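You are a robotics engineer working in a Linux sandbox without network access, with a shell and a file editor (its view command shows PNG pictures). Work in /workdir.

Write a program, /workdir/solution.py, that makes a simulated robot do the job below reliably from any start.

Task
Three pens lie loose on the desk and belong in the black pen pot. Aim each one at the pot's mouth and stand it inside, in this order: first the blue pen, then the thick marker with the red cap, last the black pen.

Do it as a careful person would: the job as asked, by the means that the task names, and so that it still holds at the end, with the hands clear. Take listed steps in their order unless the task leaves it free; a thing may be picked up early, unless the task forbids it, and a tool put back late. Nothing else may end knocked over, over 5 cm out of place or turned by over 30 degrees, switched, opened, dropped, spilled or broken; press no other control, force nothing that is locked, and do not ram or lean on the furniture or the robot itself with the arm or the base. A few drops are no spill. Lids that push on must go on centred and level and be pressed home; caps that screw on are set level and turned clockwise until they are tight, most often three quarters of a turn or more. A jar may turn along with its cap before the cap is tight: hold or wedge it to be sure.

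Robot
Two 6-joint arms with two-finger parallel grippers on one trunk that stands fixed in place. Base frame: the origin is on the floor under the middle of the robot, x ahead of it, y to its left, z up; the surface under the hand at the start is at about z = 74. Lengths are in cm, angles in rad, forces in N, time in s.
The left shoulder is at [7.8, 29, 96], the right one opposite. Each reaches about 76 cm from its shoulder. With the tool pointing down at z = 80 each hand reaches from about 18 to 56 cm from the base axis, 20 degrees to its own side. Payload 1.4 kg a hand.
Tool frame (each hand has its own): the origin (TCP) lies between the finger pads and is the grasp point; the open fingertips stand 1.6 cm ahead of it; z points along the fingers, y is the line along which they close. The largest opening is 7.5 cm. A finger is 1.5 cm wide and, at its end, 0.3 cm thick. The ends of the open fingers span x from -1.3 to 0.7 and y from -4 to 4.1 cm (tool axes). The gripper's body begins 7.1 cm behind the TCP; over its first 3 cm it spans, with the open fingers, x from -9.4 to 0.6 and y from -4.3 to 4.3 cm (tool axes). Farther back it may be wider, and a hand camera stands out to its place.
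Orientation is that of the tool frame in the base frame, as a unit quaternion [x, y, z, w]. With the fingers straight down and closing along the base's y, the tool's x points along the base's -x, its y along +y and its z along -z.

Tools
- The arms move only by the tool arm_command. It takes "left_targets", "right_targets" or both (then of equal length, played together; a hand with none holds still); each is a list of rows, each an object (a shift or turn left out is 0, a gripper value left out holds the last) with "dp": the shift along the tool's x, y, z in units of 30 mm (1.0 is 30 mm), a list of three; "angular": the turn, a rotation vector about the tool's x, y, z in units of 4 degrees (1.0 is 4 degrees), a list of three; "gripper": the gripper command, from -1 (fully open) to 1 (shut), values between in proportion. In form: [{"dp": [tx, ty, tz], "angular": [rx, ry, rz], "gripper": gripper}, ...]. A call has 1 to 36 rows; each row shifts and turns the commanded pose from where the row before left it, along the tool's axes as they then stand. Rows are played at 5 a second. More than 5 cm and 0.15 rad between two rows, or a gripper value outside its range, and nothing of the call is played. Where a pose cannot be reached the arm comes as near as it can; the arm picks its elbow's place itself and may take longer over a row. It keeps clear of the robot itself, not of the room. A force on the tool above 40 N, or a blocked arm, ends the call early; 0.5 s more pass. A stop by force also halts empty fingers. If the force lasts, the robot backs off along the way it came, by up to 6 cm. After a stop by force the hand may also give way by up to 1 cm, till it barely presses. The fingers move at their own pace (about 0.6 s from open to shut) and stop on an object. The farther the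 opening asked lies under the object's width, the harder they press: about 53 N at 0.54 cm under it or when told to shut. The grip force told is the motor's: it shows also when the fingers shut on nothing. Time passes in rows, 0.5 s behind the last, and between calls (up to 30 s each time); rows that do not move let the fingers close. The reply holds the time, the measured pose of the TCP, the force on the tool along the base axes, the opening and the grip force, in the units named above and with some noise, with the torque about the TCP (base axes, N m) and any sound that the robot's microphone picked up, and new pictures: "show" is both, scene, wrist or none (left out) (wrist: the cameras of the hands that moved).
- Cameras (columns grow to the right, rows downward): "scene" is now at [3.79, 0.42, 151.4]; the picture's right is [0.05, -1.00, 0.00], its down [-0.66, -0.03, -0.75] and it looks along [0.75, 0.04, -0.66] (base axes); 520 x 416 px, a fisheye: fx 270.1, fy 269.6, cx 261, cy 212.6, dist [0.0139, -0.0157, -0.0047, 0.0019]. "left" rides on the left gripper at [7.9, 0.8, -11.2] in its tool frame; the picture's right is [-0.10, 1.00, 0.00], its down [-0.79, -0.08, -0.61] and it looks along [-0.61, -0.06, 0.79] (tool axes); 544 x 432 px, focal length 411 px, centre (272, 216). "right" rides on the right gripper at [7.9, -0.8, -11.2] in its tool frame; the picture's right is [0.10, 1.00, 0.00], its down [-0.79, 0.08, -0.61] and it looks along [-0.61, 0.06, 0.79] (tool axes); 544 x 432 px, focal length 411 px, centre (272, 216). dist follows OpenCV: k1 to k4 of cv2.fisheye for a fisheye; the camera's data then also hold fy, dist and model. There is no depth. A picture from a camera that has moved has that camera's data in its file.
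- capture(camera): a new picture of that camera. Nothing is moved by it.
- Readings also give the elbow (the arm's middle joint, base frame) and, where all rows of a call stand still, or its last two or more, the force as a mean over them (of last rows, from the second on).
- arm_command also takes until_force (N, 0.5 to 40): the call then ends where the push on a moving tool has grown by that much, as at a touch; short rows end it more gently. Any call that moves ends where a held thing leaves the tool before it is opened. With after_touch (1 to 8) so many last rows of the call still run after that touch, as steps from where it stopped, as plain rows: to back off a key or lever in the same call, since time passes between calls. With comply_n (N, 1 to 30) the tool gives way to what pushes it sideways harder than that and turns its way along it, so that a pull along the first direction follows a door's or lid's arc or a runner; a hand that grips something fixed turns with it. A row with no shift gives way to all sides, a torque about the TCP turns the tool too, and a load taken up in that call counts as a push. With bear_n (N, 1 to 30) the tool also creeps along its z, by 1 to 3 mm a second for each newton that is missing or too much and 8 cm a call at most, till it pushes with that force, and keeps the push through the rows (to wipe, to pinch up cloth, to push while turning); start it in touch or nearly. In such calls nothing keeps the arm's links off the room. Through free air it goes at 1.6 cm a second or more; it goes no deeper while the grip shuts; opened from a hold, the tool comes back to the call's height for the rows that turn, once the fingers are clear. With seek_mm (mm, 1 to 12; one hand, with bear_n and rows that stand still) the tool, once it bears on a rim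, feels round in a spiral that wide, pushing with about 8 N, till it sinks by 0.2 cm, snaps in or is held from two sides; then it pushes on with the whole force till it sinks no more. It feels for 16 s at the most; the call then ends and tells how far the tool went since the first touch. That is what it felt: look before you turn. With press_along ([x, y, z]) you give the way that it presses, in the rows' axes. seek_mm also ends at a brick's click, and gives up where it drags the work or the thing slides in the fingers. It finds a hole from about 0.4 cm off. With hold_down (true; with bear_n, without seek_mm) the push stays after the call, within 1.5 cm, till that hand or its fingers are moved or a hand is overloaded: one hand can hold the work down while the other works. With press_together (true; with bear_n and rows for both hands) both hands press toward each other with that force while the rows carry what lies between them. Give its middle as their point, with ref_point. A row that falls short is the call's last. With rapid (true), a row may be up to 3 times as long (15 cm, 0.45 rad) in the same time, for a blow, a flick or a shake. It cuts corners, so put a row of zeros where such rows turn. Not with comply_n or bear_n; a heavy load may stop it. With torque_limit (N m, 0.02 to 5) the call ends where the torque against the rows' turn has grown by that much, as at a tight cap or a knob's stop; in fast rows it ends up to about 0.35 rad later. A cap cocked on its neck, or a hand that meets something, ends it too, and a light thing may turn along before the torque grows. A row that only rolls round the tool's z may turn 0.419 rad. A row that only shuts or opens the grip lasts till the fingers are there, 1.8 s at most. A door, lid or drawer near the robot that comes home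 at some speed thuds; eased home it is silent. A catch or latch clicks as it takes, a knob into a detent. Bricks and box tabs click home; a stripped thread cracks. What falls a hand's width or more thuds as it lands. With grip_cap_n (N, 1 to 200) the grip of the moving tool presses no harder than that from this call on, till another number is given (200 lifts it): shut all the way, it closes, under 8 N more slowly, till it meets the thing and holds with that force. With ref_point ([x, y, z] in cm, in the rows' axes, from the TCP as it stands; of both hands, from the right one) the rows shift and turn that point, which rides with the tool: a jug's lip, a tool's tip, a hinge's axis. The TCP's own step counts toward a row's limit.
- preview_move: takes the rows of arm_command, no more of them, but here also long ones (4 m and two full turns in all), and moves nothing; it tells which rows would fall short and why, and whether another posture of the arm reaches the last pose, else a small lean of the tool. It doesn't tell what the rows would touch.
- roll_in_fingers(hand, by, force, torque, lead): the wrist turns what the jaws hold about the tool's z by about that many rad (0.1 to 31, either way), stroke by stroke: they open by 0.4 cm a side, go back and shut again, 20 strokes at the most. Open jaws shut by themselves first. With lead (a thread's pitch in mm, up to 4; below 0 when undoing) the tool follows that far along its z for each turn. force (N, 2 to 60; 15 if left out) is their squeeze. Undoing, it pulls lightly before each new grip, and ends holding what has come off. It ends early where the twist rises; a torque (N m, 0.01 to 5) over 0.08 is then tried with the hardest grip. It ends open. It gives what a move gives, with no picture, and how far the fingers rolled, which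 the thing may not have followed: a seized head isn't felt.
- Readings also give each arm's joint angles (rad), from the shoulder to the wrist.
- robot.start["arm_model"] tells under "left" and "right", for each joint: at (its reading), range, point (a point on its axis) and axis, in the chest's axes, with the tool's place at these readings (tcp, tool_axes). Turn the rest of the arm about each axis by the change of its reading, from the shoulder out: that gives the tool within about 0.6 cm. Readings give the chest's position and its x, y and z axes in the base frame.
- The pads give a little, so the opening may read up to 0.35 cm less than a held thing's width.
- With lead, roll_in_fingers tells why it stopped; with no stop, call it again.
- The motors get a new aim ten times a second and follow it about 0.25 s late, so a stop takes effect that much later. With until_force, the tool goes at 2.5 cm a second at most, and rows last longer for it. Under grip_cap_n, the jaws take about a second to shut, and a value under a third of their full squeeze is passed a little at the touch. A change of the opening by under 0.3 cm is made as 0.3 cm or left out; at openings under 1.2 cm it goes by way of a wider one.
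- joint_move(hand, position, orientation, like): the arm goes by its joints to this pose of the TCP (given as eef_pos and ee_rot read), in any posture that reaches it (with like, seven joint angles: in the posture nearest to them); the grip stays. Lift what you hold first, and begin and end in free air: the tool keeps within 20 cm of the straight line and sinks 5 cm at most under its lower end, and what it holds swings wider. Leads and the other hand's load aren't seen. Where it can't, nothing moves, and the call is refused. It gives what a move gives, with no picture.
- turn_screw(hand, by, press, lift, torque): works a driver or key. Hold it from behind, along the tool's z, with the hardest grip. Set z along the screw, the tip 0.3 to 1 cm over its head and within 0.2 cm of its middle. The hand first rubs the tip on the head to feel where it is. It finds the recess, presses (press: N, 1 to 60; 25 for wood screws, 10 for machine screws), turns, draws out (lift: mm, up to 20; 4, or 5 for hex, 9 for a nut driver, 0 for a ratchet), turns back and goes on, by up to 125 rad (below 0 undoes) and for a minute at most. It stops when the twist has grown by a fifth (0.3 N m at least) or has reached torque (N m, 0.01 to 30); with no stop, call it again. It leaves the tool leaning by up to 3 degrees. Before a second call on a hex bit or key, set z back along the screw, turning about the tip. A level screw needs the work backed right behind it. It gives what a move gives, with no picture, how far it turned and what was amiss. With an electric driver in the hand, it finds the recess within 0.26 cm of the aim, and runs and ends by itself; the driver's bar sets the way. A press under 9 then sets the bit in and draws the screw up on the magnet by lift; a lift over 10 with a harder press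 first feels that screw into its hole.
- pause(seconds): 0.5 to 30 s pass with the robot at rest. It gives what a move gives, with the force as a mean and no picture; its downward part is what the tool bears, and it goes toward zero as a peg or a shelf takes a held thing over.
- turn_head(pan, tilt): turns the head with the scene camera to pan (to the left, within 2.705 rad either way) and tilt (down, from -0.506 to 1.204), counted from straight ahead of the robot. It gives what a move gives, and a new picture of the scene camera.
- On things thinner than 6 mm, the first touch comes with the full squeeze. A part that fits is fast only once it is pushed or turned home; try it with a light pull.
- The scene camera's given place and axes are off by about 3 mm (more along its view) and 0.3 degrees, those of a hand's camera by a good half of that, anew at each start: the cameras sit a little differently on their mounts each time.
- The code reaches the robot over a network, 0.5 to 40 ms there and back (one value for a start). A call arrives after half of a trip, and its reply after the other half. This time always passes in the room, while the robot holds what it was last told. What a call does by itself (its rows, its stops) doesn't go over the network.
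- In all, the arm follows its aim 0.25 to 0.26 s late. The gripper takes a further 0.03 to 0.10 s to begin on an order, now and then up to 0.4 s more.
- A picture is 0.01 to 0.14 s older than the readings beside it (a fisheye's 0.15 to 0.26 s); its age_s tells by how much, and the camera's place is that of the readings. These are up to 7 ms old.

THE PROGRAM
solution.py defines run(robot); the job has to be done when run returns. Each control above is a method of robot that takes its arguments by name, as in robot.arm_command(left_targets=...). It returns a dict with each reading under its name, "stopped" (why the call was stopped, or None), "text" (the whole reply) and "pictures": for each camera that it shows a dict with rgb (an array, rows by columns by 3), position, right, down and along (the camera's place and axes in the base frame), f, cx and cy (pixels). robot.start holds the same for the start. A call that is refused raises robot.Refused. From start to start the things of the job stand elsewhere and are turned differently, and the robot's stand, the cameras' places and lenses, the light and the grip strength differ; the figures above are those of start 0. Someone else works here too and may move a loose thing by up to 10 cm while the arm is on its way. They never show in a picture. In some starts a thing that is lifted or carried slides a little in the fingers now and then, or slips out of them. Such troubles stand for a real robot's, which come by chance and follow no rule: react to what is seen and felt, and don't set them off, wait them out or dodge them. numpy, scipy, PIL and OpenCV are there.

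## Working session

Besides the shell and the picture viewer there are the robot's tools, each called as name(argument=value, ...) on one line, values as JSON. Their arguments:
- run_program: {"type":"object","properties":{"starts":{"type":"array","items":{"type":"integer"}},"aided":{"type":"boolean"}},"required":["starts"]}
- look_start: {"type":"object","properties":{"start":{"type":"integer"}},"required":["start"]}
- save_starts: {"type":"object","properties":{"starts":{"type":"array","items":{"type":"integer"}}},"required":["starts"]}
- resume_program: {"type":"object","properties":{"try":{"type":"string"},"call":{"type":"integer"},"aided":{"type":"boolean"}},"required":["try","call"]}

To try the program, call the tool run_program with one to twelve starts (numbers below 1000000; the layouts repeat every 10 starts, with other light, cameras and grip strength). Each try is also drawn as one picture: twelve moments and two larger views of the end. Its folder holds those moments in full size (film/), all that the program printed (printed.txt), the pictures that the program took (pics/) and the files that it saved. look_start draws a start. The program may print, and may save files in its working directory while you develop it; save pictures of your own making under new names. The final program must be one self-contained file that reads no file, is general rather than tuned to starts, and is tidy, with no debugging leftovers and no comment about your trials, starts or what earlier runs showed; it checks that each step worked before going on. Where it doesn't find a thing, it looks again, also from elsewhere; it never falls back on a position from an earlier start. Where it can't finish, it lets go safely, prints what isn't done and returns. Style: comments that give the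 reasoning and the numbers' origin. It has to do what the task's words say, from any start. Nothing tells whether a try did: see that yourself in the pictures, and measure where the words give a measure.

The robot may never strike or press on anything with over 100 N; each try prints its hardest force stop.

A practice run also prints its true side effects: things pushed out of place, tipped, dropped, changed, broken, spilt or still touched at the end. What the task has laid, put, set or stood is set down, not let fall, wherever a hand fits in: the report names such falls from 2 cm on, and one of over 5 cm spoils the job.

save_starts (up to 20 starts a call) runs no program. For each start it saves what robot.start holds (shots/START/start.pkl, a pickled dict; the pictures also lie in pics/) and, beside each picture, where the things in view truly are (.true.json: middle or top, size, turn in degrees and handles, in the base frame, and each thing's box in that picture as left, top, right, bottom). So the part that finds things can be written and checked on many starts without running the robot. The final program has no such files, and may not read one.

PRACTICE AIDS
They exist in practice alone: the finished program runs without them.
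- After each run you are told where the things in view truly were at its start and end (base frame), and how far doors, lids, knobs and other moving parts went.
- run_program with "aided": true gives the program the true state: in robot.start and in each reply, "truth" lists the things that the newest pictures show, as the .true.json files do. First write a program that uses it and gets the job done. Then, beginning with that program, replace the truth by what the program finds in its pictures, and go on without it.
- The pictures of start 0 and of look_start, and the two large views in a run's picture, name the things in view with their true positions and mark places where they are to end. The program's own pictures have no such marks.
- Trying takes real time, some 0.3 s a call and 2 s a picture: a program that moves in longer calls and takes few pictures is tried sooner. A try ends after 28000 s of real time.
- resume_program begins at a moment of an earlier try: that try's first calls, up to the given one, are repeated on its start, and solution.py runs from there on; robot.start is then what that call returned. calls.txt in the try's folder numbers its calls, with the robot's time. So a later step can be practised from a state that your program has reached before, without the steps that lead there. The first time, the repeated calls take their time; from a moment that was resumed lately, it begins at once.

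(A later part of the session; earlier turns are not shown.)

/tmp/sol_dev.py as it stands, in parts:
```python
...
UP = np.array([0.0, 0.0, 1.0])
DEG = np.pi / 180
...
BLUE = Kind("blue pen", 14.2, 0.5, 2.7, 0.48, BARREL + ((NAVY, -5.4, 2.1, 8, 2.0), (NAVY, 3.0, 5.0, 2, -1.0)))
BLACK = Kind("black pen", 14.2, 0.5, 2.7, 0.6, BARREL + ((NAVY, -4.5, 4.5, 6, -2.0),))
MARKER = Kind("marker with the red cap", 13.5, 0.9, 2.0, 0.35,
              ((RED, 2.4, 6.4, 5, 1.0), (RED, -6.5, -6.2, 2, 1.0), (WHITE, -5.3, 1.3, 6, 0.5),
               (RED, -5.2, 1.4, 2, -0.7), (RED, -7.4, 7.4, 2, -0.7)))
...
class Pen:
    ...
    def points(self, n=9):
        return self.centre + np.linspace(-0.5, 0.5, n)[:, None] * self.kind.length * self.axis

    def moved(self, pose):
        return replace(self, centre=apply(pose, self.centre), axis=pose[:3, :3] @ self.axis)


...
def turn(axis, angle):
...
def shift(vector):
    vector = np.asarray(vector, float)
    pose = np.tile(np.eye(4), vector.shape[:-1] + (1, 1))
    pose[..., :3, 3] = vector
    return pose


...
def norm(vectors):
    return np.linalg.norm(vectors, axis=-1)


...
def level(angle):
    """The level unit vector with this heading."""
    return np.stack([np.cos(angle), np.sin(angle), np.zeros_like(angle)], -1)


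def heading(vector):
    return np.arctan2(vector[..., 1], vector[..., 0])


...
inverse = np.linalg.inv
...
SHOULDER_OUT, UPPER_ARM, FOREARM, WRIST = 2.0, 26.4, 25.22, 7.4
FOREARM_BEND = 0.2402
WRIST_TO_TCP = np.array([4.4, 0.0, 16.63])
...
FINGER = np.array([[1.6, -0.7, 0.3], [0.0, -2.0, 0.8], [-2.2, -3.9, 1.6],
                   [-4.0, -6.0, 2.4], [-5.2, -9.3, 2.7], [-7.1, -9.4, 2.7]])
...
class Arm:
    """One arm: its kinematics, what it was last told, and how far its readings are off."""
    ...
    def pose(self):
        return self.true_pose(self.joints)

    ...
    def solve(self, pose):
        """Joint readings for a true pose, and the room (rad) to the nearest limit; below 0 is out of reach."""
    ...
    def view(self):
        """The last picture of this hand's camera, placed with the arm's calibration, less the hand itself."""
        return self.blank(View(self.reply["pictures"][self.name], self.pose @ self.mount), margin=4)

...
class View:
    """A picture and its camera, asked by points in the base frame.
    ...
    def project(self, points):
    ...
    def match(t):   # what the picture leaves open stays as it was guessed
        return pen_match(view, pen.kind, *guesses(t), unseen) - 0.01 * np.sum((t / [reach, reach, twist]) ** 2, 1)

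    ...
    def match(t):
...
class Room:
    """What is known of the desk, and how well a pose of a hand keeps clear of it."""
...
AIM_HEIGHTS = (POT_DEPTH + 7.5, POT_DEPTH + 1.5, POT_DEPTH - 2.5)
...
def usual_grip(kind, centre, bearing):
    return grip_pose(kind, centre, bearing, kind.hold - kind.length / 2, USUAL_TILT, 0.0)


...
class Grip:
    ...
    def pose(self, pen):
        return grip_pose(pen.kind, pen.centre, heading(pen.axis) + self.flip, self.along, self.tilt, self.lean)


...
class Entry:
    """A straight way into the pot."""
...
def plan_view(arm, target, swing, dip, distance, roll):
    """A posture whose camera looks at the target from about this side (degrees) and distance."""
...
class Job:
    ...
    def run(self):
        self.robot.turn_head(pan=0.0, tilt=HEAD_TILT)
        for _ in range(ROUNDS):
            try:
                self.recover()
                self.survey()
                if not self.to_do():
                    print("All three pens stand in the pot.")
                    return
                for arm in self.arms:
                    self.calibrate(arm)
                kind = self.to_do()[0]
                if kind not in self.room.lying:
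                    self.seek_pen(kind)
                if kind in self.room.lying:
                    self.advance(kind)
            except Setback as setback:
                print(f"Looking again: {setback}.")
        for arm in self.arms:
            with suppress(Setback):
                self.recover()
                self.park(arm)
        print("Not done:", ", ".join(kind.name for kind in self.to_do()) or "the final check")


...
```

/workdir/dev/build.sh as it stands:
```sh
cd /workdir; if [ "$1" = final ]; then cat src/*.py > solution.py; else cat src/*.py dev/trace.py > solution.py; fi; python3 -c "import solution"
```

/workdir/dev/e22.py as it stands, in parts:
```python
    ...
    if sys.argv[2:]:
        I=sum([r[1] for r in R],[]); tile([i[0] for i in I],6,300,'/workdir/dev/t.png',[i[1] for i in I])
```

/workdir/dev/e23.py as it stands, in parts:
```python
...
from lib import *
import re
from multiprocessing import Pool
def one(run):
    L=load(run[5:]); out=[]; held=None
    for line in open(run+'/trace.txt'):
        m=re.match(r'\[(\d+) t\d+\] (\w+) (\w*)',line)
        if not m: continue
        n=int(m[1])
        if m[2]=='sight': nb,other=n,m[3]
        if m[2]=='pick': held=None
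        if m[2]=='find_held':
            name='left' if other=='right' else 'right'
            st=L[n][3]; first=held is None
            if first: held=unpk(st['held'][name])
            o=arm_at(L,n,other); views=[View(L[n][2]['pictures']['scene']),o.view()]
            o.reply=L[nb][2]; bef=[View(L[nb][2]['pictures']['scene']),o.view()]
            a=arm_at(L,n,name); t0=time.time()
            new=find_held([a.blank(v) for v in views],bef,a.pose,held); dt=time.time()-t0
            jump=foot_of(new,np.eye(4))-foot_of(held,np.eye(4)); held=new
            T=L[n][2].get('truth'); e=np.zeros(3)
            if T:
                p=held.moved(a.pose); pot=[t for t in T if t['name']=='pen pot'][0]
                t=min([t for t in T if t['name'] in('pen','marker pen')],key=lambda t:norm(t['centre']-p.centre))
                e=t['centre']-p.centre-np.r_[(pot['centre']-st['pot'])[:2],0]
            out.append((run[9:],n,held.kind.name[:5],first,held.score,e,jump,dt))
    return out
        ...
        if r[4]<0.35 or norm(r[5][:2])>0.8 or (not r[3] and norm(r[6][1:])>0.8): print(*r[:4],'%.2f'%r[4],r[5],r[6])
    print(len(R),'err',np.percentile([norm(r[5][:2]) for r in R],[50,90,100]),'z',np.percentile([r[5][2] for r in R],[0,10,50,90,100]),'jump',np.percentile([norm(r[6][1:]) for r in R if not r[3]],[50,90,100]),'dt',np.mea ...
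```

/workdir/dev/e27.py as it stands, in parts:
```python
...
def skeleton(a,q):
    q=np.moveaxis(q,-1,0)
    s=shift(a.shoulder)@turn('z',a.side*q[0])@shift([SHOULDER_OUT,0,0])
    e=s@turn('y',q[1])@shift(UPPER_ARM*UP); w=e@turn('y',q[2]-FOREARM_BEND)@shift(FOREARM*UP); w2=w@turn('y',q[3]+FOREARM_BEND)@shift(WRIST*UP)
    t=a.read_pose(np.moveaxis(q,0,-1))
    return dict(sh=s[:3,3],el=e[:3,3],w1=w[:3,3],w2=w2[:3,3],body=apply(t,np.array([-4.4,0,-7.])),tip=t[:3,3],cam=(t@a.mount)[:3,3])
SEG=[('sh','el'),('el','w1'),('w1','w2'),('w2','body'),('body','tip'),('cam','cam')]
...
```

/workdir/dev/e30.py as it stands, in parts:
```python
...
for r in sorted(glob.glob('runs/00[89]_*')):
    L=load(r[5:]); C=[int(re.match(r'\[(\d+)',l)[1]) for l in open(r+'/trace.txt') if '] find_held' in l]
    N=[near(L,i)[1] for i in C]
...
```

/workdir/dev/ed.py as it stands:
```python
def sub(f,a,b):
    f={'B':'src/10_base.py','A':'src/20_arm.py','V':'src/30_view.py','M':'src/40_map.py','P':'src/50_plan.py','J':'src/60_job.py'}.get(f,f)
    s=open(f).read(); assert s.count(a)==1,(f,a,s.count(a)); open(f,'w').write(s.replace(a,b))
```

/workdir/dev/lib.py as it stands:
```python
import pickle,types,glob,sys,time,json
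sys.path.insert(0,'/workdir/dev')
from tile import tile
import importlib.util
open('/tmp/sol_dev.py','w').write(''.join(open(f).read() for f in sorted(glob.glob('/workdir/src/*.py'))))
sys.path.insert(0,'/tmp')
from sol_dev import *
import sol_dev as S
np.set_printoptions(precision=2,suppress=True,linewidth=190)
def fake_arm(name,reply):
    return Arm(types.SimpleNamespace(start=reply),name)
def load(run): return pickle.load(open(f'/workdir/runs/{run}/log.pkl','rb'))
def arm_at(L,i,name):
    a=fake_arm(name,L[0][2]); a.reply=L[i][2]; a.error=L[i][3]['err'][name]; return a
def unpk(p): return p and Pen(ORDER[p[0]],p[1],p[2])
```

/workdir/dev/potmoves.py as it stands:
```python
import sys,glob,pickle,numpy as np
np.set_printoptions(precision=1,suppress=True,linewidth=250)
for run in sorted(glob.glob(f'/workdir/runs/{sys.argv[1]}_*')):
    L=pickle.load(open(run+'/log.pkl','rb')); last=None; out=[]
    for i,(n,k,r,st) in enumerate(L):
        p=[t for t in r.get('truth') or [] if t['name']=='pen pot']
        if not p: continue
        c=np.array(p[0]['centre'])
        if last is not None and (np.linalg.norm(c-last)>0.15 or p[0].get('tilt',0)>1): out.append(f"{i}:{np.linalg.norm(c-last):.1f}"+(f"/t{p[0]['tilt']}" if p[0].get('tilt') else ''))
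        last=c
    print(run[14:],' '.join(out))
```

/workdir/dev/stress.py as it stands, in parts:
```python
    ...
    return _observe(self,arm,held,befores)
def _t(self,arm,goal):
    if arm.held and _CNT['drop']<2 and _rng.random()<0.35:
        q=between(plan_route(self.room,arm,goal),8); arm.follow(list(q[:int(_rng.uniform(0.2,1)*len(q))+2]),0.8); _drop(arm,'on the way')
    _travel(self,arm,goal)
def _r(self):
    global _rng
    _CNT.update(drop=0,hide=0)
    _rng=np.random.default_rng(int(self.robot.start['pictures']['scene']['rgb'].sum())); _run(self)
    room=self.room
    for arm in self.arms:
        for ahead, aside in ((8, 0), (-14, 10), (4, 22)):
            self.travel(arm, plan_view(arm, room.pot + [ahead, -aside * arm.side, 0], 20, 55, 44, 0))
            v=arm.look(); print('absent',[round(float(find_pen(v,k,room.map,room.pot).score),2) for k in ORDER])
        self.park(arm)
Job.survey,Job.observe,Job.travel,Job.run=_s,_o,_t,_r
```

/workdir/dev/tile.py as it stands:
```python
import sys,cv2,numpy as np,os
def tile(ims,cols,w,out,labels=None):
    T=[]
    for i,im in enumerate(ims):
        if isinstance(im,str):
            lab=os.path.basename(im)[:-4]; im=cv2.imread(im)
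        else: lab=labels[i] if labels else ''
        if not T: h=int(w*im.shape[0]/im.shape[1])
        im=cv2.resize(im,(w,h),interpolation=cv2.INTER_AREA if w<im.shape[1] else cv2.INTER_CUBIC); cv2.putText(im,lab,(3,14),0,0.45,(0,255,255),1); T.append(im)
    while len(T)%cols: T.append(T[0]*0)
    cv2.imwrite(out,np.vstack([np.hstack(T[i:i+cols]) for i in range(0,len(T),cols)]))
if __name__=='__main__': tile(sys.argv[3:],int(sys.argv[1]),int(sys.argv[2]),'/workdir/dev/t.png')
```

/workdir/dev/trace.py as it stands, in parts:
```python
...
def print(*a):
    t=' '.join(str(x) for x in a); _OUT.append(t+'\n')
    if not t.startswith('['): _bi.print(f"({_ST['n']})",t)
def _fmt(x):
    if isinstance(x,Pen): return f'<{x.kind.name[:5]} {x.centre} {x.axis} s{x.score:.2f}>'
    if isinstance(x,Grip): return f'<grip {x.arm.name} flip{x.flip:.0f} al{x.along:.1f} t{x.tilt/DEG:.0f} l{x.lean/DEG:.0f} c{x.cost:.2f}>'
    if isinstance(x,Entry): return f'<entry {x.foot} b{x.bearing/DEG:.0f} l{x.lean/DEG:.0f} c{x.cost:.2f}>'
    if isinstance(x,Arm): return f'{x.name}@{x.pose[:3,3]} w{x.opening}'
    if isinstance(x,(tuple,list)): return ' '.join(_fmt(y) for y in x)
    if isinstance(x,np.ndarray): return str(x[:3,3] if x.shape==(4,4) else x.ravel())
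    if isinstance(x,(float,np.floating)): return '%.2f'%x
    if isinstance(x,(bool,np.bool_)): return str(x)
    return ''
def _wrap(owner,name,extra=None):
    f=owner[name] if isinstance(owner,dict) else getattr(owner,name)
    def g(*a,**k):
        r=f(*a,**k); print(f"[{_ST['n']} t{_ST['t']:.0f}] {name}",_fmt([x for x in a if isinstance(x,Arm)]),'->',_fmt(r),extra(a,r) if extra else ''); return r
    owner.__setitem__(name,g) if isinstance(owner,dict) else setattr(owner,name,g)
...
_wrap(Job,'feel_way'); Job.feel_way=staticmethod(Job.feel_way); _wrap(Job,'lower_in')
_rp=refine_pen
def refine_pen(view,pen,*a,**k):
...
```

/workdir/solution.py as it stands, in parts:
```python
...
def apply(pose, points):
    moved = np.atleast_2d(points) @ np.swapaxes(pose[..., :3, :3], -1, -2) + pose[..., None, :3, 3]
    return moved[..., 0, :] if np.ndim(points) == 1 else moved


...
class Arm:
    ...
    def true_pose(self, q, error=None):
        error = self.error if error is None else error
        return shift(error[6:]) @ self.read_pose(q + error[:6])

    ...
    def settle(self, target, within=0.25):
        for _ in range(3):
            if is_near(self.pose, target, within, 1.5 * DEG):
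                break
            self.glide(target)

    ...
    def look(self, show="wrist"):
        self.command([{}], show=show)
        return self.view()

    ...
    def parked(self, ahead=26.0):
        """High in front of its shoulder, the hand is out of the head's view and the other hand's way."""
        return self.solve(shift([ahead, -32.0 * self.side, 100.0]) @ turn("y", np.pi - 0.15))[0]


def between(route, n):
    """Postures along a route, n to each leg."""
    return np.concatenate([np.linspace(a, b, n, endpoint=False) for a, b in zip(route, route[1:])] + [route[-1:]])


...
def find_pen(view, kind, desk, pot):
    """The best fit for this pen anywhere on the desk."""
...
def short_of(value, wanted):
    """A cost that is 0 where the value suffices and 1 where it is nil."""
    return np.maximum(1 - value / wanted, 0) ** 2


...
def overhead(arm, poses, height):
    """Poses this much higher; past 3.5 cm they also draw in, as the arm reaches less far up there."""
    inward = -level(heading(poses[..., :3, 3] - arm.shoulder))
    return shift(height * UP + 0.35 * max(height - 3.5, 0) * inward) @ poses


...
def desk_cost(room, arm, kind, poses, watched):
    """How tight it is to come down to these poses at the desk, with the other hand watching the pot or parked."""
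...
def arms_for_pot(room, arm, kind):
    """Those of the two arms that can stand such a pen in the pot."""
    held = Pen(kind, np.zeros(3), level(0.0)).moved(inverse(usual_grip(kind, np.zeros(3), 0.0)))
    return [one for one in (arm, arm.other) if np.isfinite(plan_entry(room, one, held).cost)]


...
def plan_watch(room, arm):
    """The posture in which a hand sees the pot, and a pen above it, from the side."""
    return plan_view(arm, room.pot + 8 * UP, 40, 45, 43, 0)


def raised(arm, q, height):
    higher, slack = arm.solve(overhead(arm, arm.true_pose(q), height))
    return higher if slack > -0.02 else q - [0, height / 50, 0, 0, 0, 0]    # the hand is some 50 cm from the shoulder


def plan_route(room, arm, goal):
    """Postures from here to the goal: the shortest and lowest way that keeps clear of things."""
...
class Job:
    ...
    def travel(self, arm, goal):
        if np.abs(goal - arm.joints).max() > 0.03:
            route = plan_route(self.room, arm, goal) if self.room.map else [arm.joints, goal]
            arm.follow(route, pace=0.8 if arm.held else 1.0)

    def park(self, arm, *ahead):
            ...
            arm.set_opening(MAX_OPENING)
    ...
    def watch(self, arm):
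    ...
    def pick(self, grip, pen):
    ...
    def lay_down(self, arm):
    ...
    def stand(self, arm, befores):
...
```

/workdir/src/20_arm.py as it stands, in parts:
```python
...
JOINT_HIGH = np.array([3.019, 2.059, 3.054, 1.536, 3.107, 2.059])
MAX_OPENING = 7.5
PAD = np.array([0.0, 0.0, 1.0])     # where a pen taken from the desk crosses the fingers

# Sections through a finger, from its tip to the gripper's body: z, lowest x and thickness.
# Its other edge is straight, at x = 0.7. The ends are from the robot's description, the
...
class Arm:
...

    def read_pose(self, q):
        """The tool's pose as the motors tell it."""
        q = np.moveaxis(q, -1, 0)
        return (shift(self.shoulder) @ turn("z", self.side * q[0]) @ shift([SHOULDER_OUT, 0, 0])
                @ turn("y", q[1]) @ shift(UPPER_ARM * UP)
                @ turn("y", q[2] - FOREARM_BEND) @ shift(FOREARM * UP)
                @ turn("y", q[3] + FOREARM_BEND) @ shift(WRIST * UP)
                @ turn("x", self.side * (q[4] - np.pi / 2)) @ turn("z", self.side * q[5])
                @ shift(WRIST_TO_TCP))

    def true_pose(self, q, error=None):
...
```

```bash
cd /workdir; python3 - <<'E'
s=open('dev/e23.py').read()
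s=s.replace("if m[2]=='sight': nb,other=n,m[3]","if m[2]=='sight':\n            other=m[3]; hist.setdefault(other,[]).append(n); nb=n\n            if OLD and hist[other][-2:][0]>40: nb=hist[other][-2]")
s=s.replace("out=[]; held=None","out=[]; held=None; hist={}").replace("import re","import re\nOLD=len(sys.argv)>2")
s=s.replace("bef=[View(L[nb][2]['pictures']['scene']),o.view()]","ns=max(i for i in range(n) if L[i][0]=='capture') if OLD else nb; bef=[View(L[ns][2]['pictures']['scene']),o.view()]")
s=s.replace("print(len(R),","print('scores',np.percentile([r[4] for r in R],[0,10,50]));print(len(R),")
open('dev/e23.py','w').write(s)
E
python3 dev/e23.py 008; python3 dev/e23.py 008 old
cat > dev/e31.py <<'E'
from e27 import *
L0=load('009_start42'); A=[fake_arm(n,L0[0][2]) for n in('right','left')]; A[0].other,A[1].other=A[1],A[0]
def dist(a,qa,b,qb):
    S=[skeleton(a,qa),skeleton(b,qb)]
    return min(norm(np.linspace(S[0][s[0]],S[0][s[1]],10)[:,None]-np.linspace(S[1][t[0]],S[1][t[1]],10)).min() for s in SEG for t in SEG)
for opt in((40,45,43,0),(45,45,43,0),(50,45,43,0),(45,45,46,0),(45,40,44,0),(40,38,43,0)):
    out=[]
    for pot in((54,5),(63.1,-1.5),(54,0),(59,0),(49.8,5.3),(49,0)):
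        room=Room(); room.pot=np.array([*pot,74.])
        for a in A:
            q=plan_view(a.other,room.pot+8*UP,*opt)
            held=Pen(BLUE,np.zeros(3),level(0.0)).moved(inverse(usual_grip(BLUE,np.zeros(3),0.0)))
            d=[]
            for sw in(0,20,40):
                for ln in(0,15):
                    e=Entry(room.pot+.3*UP,heading(room.pot-a.shoulder)+a.side*sw*DEG,ln*DEG,0); qa,s=a.solve(e.pose(held,AIM_HEIGHTS[0]))
                    if s>0: d.append(dist(a,qa,a.other,q))
            out.append(min(d))
    print(opt,np.round(out,1))
E
python3 dev/e31.py
```

```text
start30 164 marke False 0.60 [-0.13  0.79  1.01] [ 0.41  0.12 -0.09]
start31 258 black False 0.57 [-0.16  0.41  1.45] [-0.3  -0.5   0.66]
start32 174 marke False 0.40 [-0.75  0.69  3.25] [ 2.17 -0.87  1.43]
start34 153 marke False 0.49 [0.23 0.02 0.24] [ 0.12 -0.06 -1.04]
start35 160 marke False 0.47 [-0.87 -0.93  1.56] [0.71 1.12 0.29]
start35 162 marke False 0.44 [-0.12 -0.15  0.77] [-0.64 -0.87 -0.48]
start38 113 marke False 0.30 [0.06 0.21 0.7 ] [ 0.18 -0.    0.18]
start39 148 marke False 0.35 [-0.05 -0.36  0.26] [-0.15 -0.06 -0.15]
scores [0.3  0.44 0.65]
131 err [0.28 0.57 1.27] z [-1.07 -0.49  0.29  0.83  3.25] jump [0.24 0.48 1.67] dt 0.21271468664853627
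start32 160 marke True 0.27 [0.59 0.07 0.33] [0.9  0.19 0.23]
start32 162 marke False 0.20 [ 0.4  -0.    0.36] [-0.01  0.19  0.05]
start32 174 marke False 0.36 [-1.2   1.26  1.83] [ 0.43 -1.81  0.46]
start33 120 marke False 0.48 [ 0.7  -0.54  0.39] [ 0.38 -0.06  0.03]
start34 129 marke False 0.27 [0.41 0.08 0.12] [0.38 0.06 0.01]
start34 132 marke False 0.37 [-0.24  0.76  0.28] [-0.38  0.06  1.42]
start35 145 marke True 0.25 [ 0.33 -0.05  0.58] [ 0.97 -0.13  0.71]
start35 148 marke False 0.28 [ 0.18 -0.31  0.5 ] [ 0.06  0.12 -0.21]
start35 152 marke False 0.32 [ 0.09 -0.1   0.78] [ 0.05 -0.31  0.54]
start35 160 marke False 0.39 [-0.67 -1.22  2.97] [1.96 1.25 1.06]
start35 162 marke False 0.26 [-0.6  -1.95  1.79] [-0.7   0.69 -1.5 ]
start35 164 marke False 0.22 [-1.74 -0.6   1.97] [-1.04  0.    2.91]
start35 167 marke False 0.31 [-0.8  -2.16  3.  ] [ 2.02  0.44 -2.44]
start35 175 marke False 0.41 [ 0.6  -0.89 -4.28] [ 0.44 -0.62  2.23]
start38 98 marke True 0.34 [ 0.47 -0.08  0.34] [ 0.76 -0.19 -0.07]
start38 102 marke False 0.35 [0.14 0.05 0.54] [ 0.18 -0.19  0.1 ]
start38 105 marke False 0.33 [0.32 0.28 0.3 ] [-0.16  0.06 -0.52]
start38 113 marke False 0.27 [0.65 0.16 0.06] [-0.18  0.31 -0.49]
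start39 148 marke False 0.33 [ 0.26 -0.13  0.6 ] [0.36 0.   0.08]
scores [0.2  0.35 0.62]
131 err [0.3  0.72 2.3 ] z [-4.28 -0.48  0.24  0.78  3.  ] jump [0.21 0.63 2.91] dt 0.24767889139306454
(40, 45, 43, 0) [17.6 16.3 22.1 21.9 15.  14.9 17.9 17.7 14.7 14.5 14.6 14.4]
(45, 45, 43, 0) [17.4 15.9 21.7 21.5 16.  15.8 18.4 18.2 14.3 15.4 14.2 14. ]
(50, 45, 43, 0) [17.8 15.4 21.7 21.6 15.5 15.4 22.1 21.9 13.9 15.  13.8 13.7]
(45, 45, 46, 0) [19.9 19.5 23.8 24.  18.4 18.2 24.9 24.8 16.8 17.8 17.8 17.7]
(45, 40, 44, 0) [20.6 17.  21.  20.9 17.1 16.9 21.7 21.6 16.8 16.6 16.7 16.5]
(40, 38, 43, 0) [20.5 17.3 21.  21.7 17.  16.8 22.  21.9 16.7 16.5 16.6 16.4]
```

```bash
cd /workdir; cat > dev/e32.py <<'E'
from lib import *
import re
I=[];T=[]
for r in sorted(glob.glob('runs/009_*')):
    if r[-2:] in('41','49'): continue
    t=open(r+'/trace.txt').read(); t=t[t.index('All three'):]; L=None
    for m in re.finditer(r'\[(\d+) t\d+\] find_pen  -> <(\w+) +\[([^\]]*)\] \[([^\]]*)\] s([-\d.]+)',t):
        k={'blue':BLUE,'marke':MARKER,'black':BLACK}[m[2]]
        if float(m[5])>k.found-0.05:
            L=L or load(r[5:]); n=int(m[1]); name=[x for x in('right','left') if x in L[n][2]['pictures']][0]
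            v=arm_at(L,n,name).view(); p=Pen(k,np.fromstring(m[3],sep=' '),np.fromstring(m[4],sep=' '))
            im=np.ascontiguousarray(v.picture['rgb'][...,::-1])
            for uv in v.project(p.points(7)): cv2.circle(im,tuple(int(u) for u in uv),3,(0,255,0),-1)
            I.append(im); T.append(f'{r[-2:]}:{n} {m[2]} {m[5]} {p.centre[:2].round()}')
tile(I,4,480,'dev/t.png',T)
E
python3 dev/e32.py
```

```text
(no output)
```

View /workdir/dev/t.png

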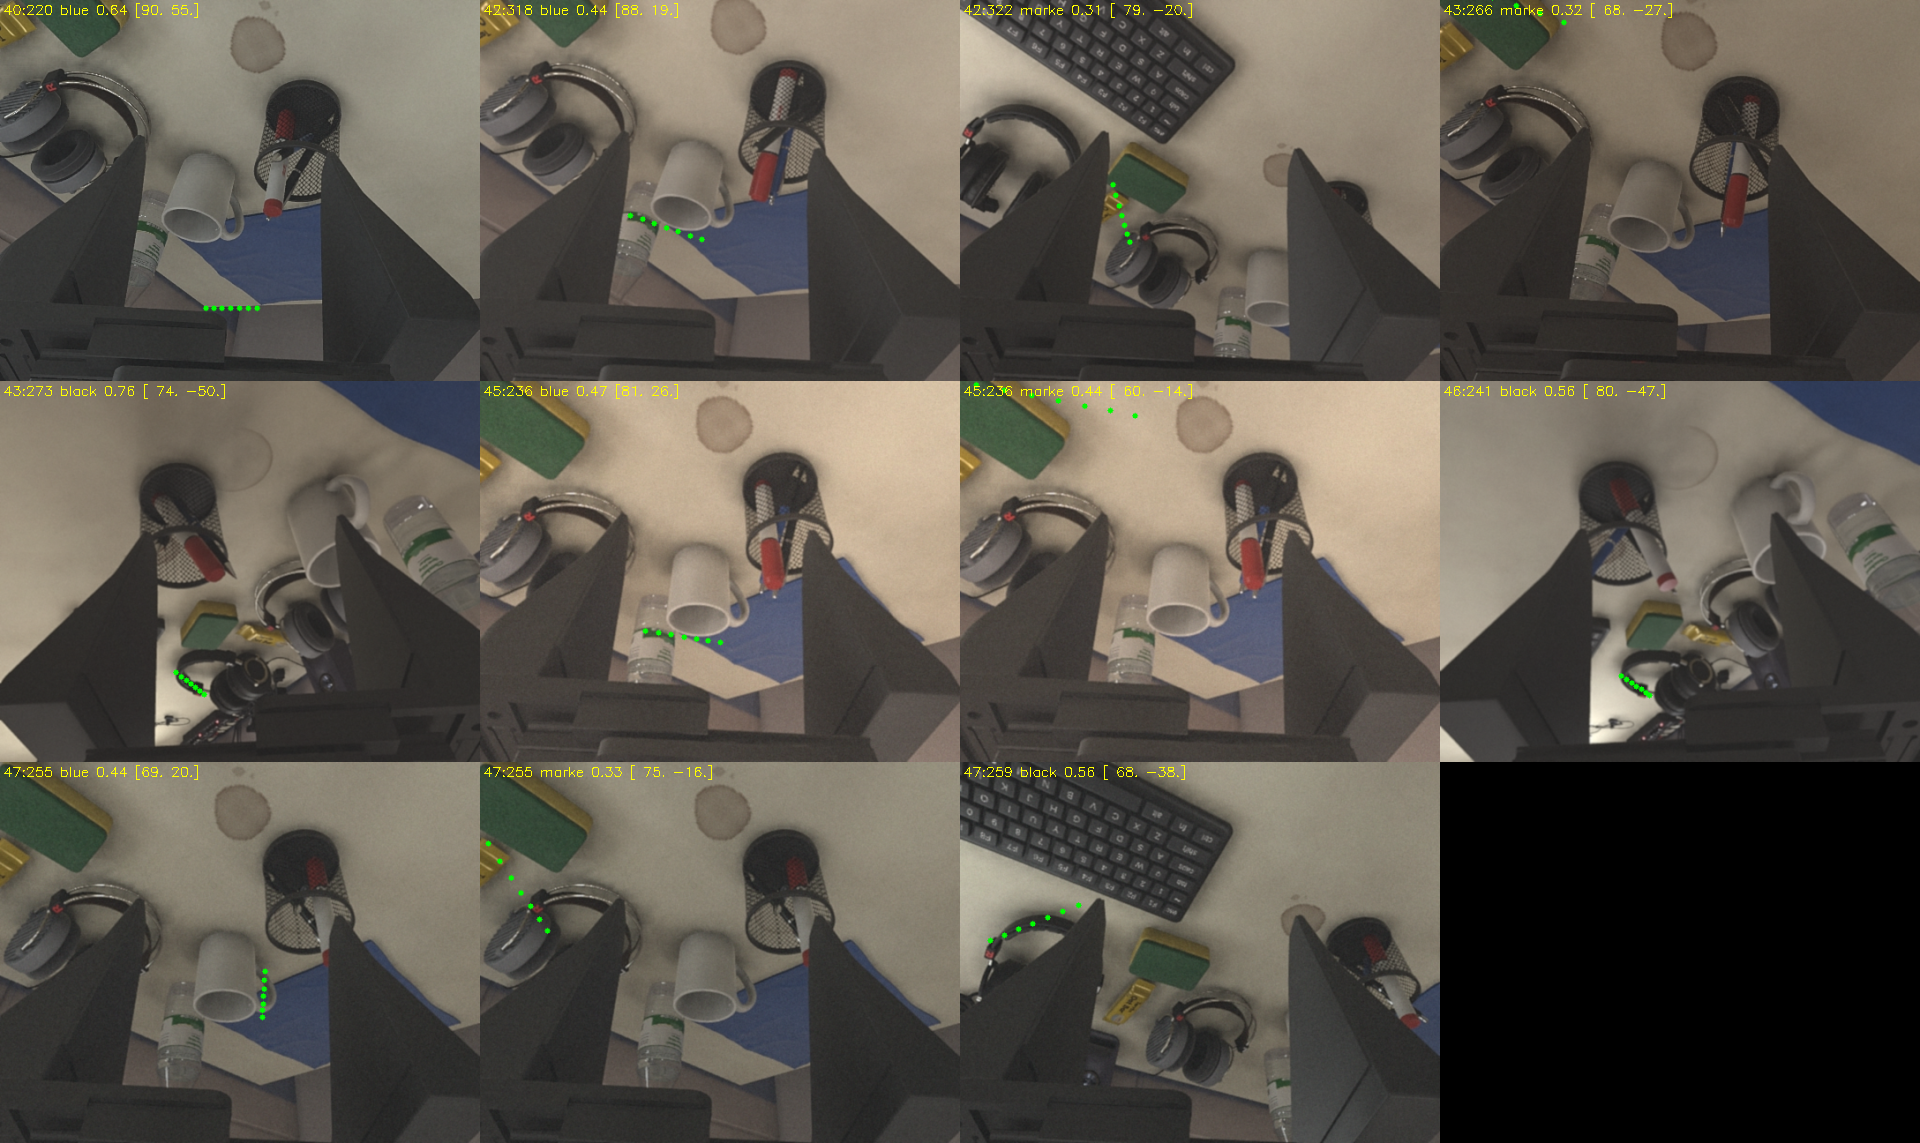

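```bash
cd /workdir; cp -r src src_v2; python3 - <<'E'
import sys; sys.path.insert(0,'dev')
from ed import sub
sub('A','''    def read_pose(self, q):
        """The tool's pose as the motors tell it."""
        q = np.moveaxis(q, -1, 0)
        return (shift(self.shoulder) @ turn("z", self.side * q[0]) @ shift([SHOULDER_OUT, 0, 0])
                @ turn("y", q[1]) @ shift(UPPER_ARM * UP)
                @ turn("y", q[2] - FOREARM_BEND) @ shift(FOREARM * UP)
                @ turn("y", q[3] + FOREARM_BEND) @ shift(WRIST * UP)
                @ turn("x", self.side * (q[4] - np.pi / 2)) @ turn("z", self.side * q[5])
                @ shift(WRIST_TO_TCP))
''','''    def links(self, q):
        """The poses of the elbow, the two wrist joints and the tool, as the motors tell them."""
        q = np.moveaxis(q, -1, 0)
        elbow = (shift(self.shoulder) @ turn("z", self.side * q[0]) @ shift([SHOULDER_OUT, 0, 0])
                 @ turn("y", q[1]) @ shift(UPPER_ARM * UP))
        wrist = elbow @ turn("y", q[2] - FOREARM_BEND) @ shift(FOREARM * UP)
        hand = wrist @ turn("y", q[3] + FOREARM_BEND) @ shift(WRIST * UP)
        tool = hand @ turn("x", self.side * (q[4] - np.pi / 2)) @ turn("z", self.side * q[5]) @ shift(WRIST_TO_TCP)
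        return elbow, wrist, hand, tool

    def read_pose(self, q):
        return self.links(q)[-1]

    def spine(self, q):
        """Points along the arm: the elbow, the forearm's middle, the wrist joints, the gripper's body and the TCP."""
        elbow, wrist, hand, tool = self.links(q)
        body = tool @ shift([-WRIST_TO_TCP[0], 0, FINGER[-1, 0]])
        return np.stack([elbow, (elbow + wrist) / 2, wrist, hand, body, tool], -3)[..., :3, 3]

    def from_other(self, q):
        """For each posture, the gap to the other arm as that stands now."""
        apart = norm(self.spine(q)[..., None, :] - self.other.spine(self.other.joints))
        return (apart - ARM_RADII - ARM_RADII[:, None]).min((-1, -2))
''')
sub('A','''MAX_OPENING = 7.5
''','''MAX_OPENING = 7.5
# Round the points of Arm.spine. The robot halts an arm well short of the other; these radii cover that margin.
ARM_RADII = np.array([8.0, 9.0, 11.0, 11.0, 7.5, 7.5])
''')
E
cat > dev/e33.py <<'E'
from lib import *
import re
hit,free=pickle.load(open('dev/guard.pkl','rb')); L0=load('009_start42')
R,Lf=[fake_arm(n,L0[0][2]) for n in('right','left')]; R.other,Lf.other=Lf,R
for r,i in(('009_start41',156),('009_start42',73),('009_start49',163)):
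    x=load(r)[i][2]; q=[np.delete(x[n+'_joint angles'],2) for n in('left','right')]; hit.append((q[0],q[1],q[1]))
def g(ql,qr):
    Lf.reply={'left_joint angles':np.insert(ql,2,0)}; return R.from_other(qr)
G=np.array([g(a,b) for a,b,c in hit]); print(np.sort(G)[-12:],G[-3:])
for r in sorted(glob.glob('runs/008_*')):
    L=load(r[5:]); 
    def at(i): return g(*[np.delete(L[i][2][n+'_joint angles'],2) for n in('left','right')])
    T=open(r+'/trace.txt').readlines()
    print(r,'stand %.1f'%min(at(int(re.match(r'\[(\d+)',l)[1])) for l in T if '] find_held' in l),'pick',np.sort([at(int(re.match(r'\[(\d+)',l)[1])) for l in T if '] refine' in l])[:6])
E
python3 dev/e33.py
```

```text
[-3.26 -3.22 -3.07 -3.04 -2.89 -2.63 -2.56 -2.35 -2.27 -1.44 -1.23 -0.84] [-3.64 -3.26 -2.63]
runs/008_start30 stand 2.8 pick [12.99 13.71 14.49 14.92 18.88 19.3 ]
runs/008_start31 stand 4.0 pick [ 0.19  2.38  2.74  3.34 14.68 14.91]
runs/008_start32 stand 2.6 pick [ 5.24  6.19 13.68 14.49 23.75 25.07]
runs/008_start33 stand 2.1 pick [20.34 20.89 24.72 25.58 29.14 29.71]
runs/008_start34 stand 3.9 pick [13.81 14.66 23.44 23.47 28.68 28.69]
runs/008_start35 stand 1.7 pick [ 7.72  8.15 12.65 13.93 19.74 20.02]
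runs/008_start36 stand 2.0 pick [ 3.5   4.14 10.54 10.85 17.47 17.51]
runs/008_start37 stand 2.2 pick [ 4.16  4.37 20.08 20.31 20.65 20.84]
runs/008_start38 stand 1.1 pick [ 7.6   8.25 19.48 19.61 21.68 22.67]
runs/008_start39 stand 2.9 pick [0.39 0.92 2.26 2.53 5.14 5.26]
```

```bash
cd /workdir; python3 - <<'E'
import sys; sys.path.insert(0,'dev')
from ed import sub
sub('P','''def desk_cost(room, arm, kind, poses, watched):
    """How tight it is to come down to these poses at the desk, with the other hand watching the pot or parked."""
    path = np.stack([poses] + [overhead(arm, poses, height) for height in LOOK_HEIGHTS])
    slack = arm.solve(path)[1].min(0)
    cost = np.where(slack > 0.02, 2 * short_of(slack, 0.2), np.inf)
''','''def desk_cost(room, arm, kind, poses, beside):
    """How tight it is to come down to these poses at the desk, beside this posture of the other arm."""
    path = np.stack([poses] + [overhead(arm, poses, height) for height in LOOK_HEIGHTS])
    q, slack = arm.solve(path)
    cost = np.where(slack > 0.02, 2 * short_of(slack, 0.2), np.inf).max(0)
''')
sub('P','''        cost[ok] += 6 * short_of(pot, 2.5) + 4 * short_of(other, 1.2) + 8 * short_of(desk, 3.5)
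        # The hands meet when their middle lines are 10 cm apart.
        spine = np.linspace(0, -1.45, 4)[:, None] * WRIST_TO_TCP
        theirs = apply(arm.other.true_pose(plan_watch(room, arm.other) if watched else arm.other.parked()), spine)
        cost[ok] += 20 * short_of(norm(apply(path[:, ok], spine)[..., None, :] - theirs).min((0, 2, 3)) - 10, 8.0)
''','''        cost[ok] += (6 * short_of(pot, 2.5) + 4 * short_of(other, 1.2) + 8 * short_of(desk, 3.5)
                     + 4 * short_of(arm.from_other(q[:, ok], beside).min(0), ELBOW_ROOM))
''')
sub('P','''LOOK_HEIGHTS = (8.0, 3.5)
''','''ELBOW_ROOM = 5.0    # between the arms at a grip, which may still shift by some centimetres
LOOK_HEIGHTS = (8.0, 3.5)   # over a grip: the hand sees the whole pen from the first, its fingers beside it from the last
''')
sub('P','''        cost = wish + desk_cost(room, arm, pen.kind, poses, for_pot) + 0.1 * norm(arm.solve(poses)[0] - arm.joints)
''','''        cost = (wish + desk_cost(room, arm, pen.kind, poses, arm.other.joints)
                + 0.1 * norm(arm.solve(poses)[0] - arm.joints))
        for failed in arm.failed_grips:     # once may be chance; after two or three times another grip wins
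            cost += 0.4 * ((norm(poses[:, :3, 3] - failed[:3, 3]) < 4) & (poses[:, :3, 0] @ failed[:3, 0] > 0))
''')
sub('P','''    regrip = np.min([desk_cost(room, other, kind, usual_grip(kind, centres, bearing + flip), True)
                     for other in arms_for_pot(room, arm, kind) or [arm] for flip in (0, np.pi)], axis=0)
''','''    grips = np.stack([usual_grip(kind, centres, bearing + flip) for flip in (0, np.pi)])
    regrip = np.min([desk_cost(room, one, kind, grips, plan_watch(room, one.other))
                     for one in arms_for_pot(room, arm, kind) or [arm]], axis=(0, 1))
''')
sub('P','''    cost = (desk_cost(room, arm, kind, poses, False) + np.minimum(regrip, 20) + 2 * short_of(free, 8.0)''','''    cost = (desk_cost(room, arm, kind, poses, arm.other.joints) + np.minimum(regrip, 20) + 2 * short_of(free, 8.0)''')
sub('P','room.pot + 8 * UP, 40, 45, 43, 0)','room.pot + 8 * UP, 42, 44, 45, 0)')
sub('P','''        poses = arm.true_pose(between(route, 8))
''','''        q = between(route, 8)
        poses = arm.true_pose(q)
''')
sub('P','''                + short_of(lowest, 3.5))''','''                + short_of(lowest, 3.5) + 0.3 * short_of(arm.from_other(q, arm.other.joints), 3.0))''')
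sub('P','''(goal, (0, 5, 11)))]
''','''(goal, (0, 5, 11)))]
    stations[0].append([raised(arm, start, 2) - [0.25, 0, 0, 0, 0, 0]])     # first 10 cm away from the other arm
''')
sub('A','''    def from_other(self, q):
        """For each posture, the gap to the other arm as that stands now."""
        apart = norm(self.spine(q)[..., None, :] - self.other.spine(self.other.joints))
''','''    def from_other(self, q, beside):
        """For each posture, the gap to the other arm in the posture `beside`."""
        apart = norm(self.spine(q)[..., None, :] - self.other.spine(beside))
''')
sub('A','''        self.held = None            # the gripped Pen, in the tool's frame
''','''        self.held = None            # the gripped Pen, in the tool's frame
        self.failed_grips = []      # poses of grips that ended in a setback
''')
sub('J','''    def travel(self, arm, goal):
        if np.abs(goal - arm.joints).max() > 0.03:
            route = plan_route(self.room, arm, goal) if self.room.map else [arm.joints, goal]
''','''    def travel(self, arm, goal, elbow_room=-np.inf):
        """Go to a posture. The other arm first makes way if it would leave less room than is asked for."""
        if np.abs(goal - arm.joints).max() > 0.03:
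            route = plan_route(self.room, arm, goal) if self.room.map else [arm.joints, goal]
            if arm.from_other(between(route, 8), arm.other.joints).min() < elbow_room:
                self.park(arm.other)
''')
sub('J','''LOOK_HEIGHTS[0]))[0])
''','''LOOK_HEIGHTS[0]))[0], ELBOW_ROOM)
''')
sub('J','''        self.travel(arm, arm.solve(entry.pose(held, AIM_HEIGHTS[0]))[0])
''','''        self.travel(arm, arm.solve(entry.pose(held, AIM_HEIGHTS[0]))[0], elbow_room=0.5)
        post = befores[1].pose @ inverse(arm.other.mount)   # if it has made way, the other hand goes back there
        self.travel(arm.other, arm.other.solve(post)[0])
        arm.other.settle(post)
''')
sub('J','''        if grip.cost > any_grip.cost + 0.8:
            self.pick(any_grip, pen)
            self.lay_down(any_grip.arm)
        else:
            befores = self.watch(grip.arm.other)
            self.pick(grip, pen)
            self.stand(grip.arm, befores)
''','''        if grip.cost > any_grip.cost + 0.8:
            grip = any_grip
        try:
            if grip.for_pot:
                befores = self.watch(grip.arm.other)
                self.pick(grip, pen)
                self.stand(grip.arm, befores)
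            else:
                self.pick(grip, pen)
                self.lay_down(grip.arm)
        except Setback:
            grip.arm.failed_grips.append(grip.pose(pen))
            raise
''')
sub('J','''                pen = find_pen(arm.look(), kind, room.map, room.pot)
                if pen.score > kind.found:
''','''                view = arm.look()
                pen = find_pen(view, kind, room.map, room.pot)
                # From this near a pen matches by 0.7 or so. Far off, seen flatly, clutter may match as well.
                if pen.score > max(kind.found, 0.5) and norm(pen.centre - view.place) < 62:
''')
E
sed -i 's/^def _t(self,arm,goal):/def _t(self,arm,goal,*a,**k):/; s/^    _travel(self,arm,goal)/    _travel(self,arm,goal,*a,**k)/' dev/stress.py
python3 - <<'E'
s=open('/workdir/dev/stress.py').read()
i=s.index("    room=self.room\n"); j=s.index("Job.survey,Job.observe,Job.travel,Job.run=_s")
open('/workdir/dev/stress.py','w').write(s[:i]+s[j:])
s=open('/workdir/dev/trace.py').read()
s=s.replace("_rp=refine_pen","_wrap(_G,'plan_route',lambda a,r:'gap %.1f'%a[1].from_other(between(r,8),a[1].other.joints).min())\n_rp=refine_pen").replace("    if isinstance(x,(tuple,list)): return","    if isinstance(x,list) and x and getattr(x[0],'shape',0)==(6,): return f'{len(x)} stations'\n    if isinstance(x,(tuple,list)): return")
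open('/workdir/dev/trace.py','w').write(s)
E
python3 dev/potmoves.py 009 2>&1 | tail -30; sh dev/build.sh; cat dev/stress.py >> solution.py; python3 -c "import solution"
```

```text
009_start40 141:0.2
009_start41 
009_start42 136:0.2
009_start43 96:0.2 97:0.2 198:0.2
009_start44 
009_start45 70:0.2
009_start46 
009_start47 242:0.2 243:0.2
009_start48 93:0.2
009_start49 104:0.2
```

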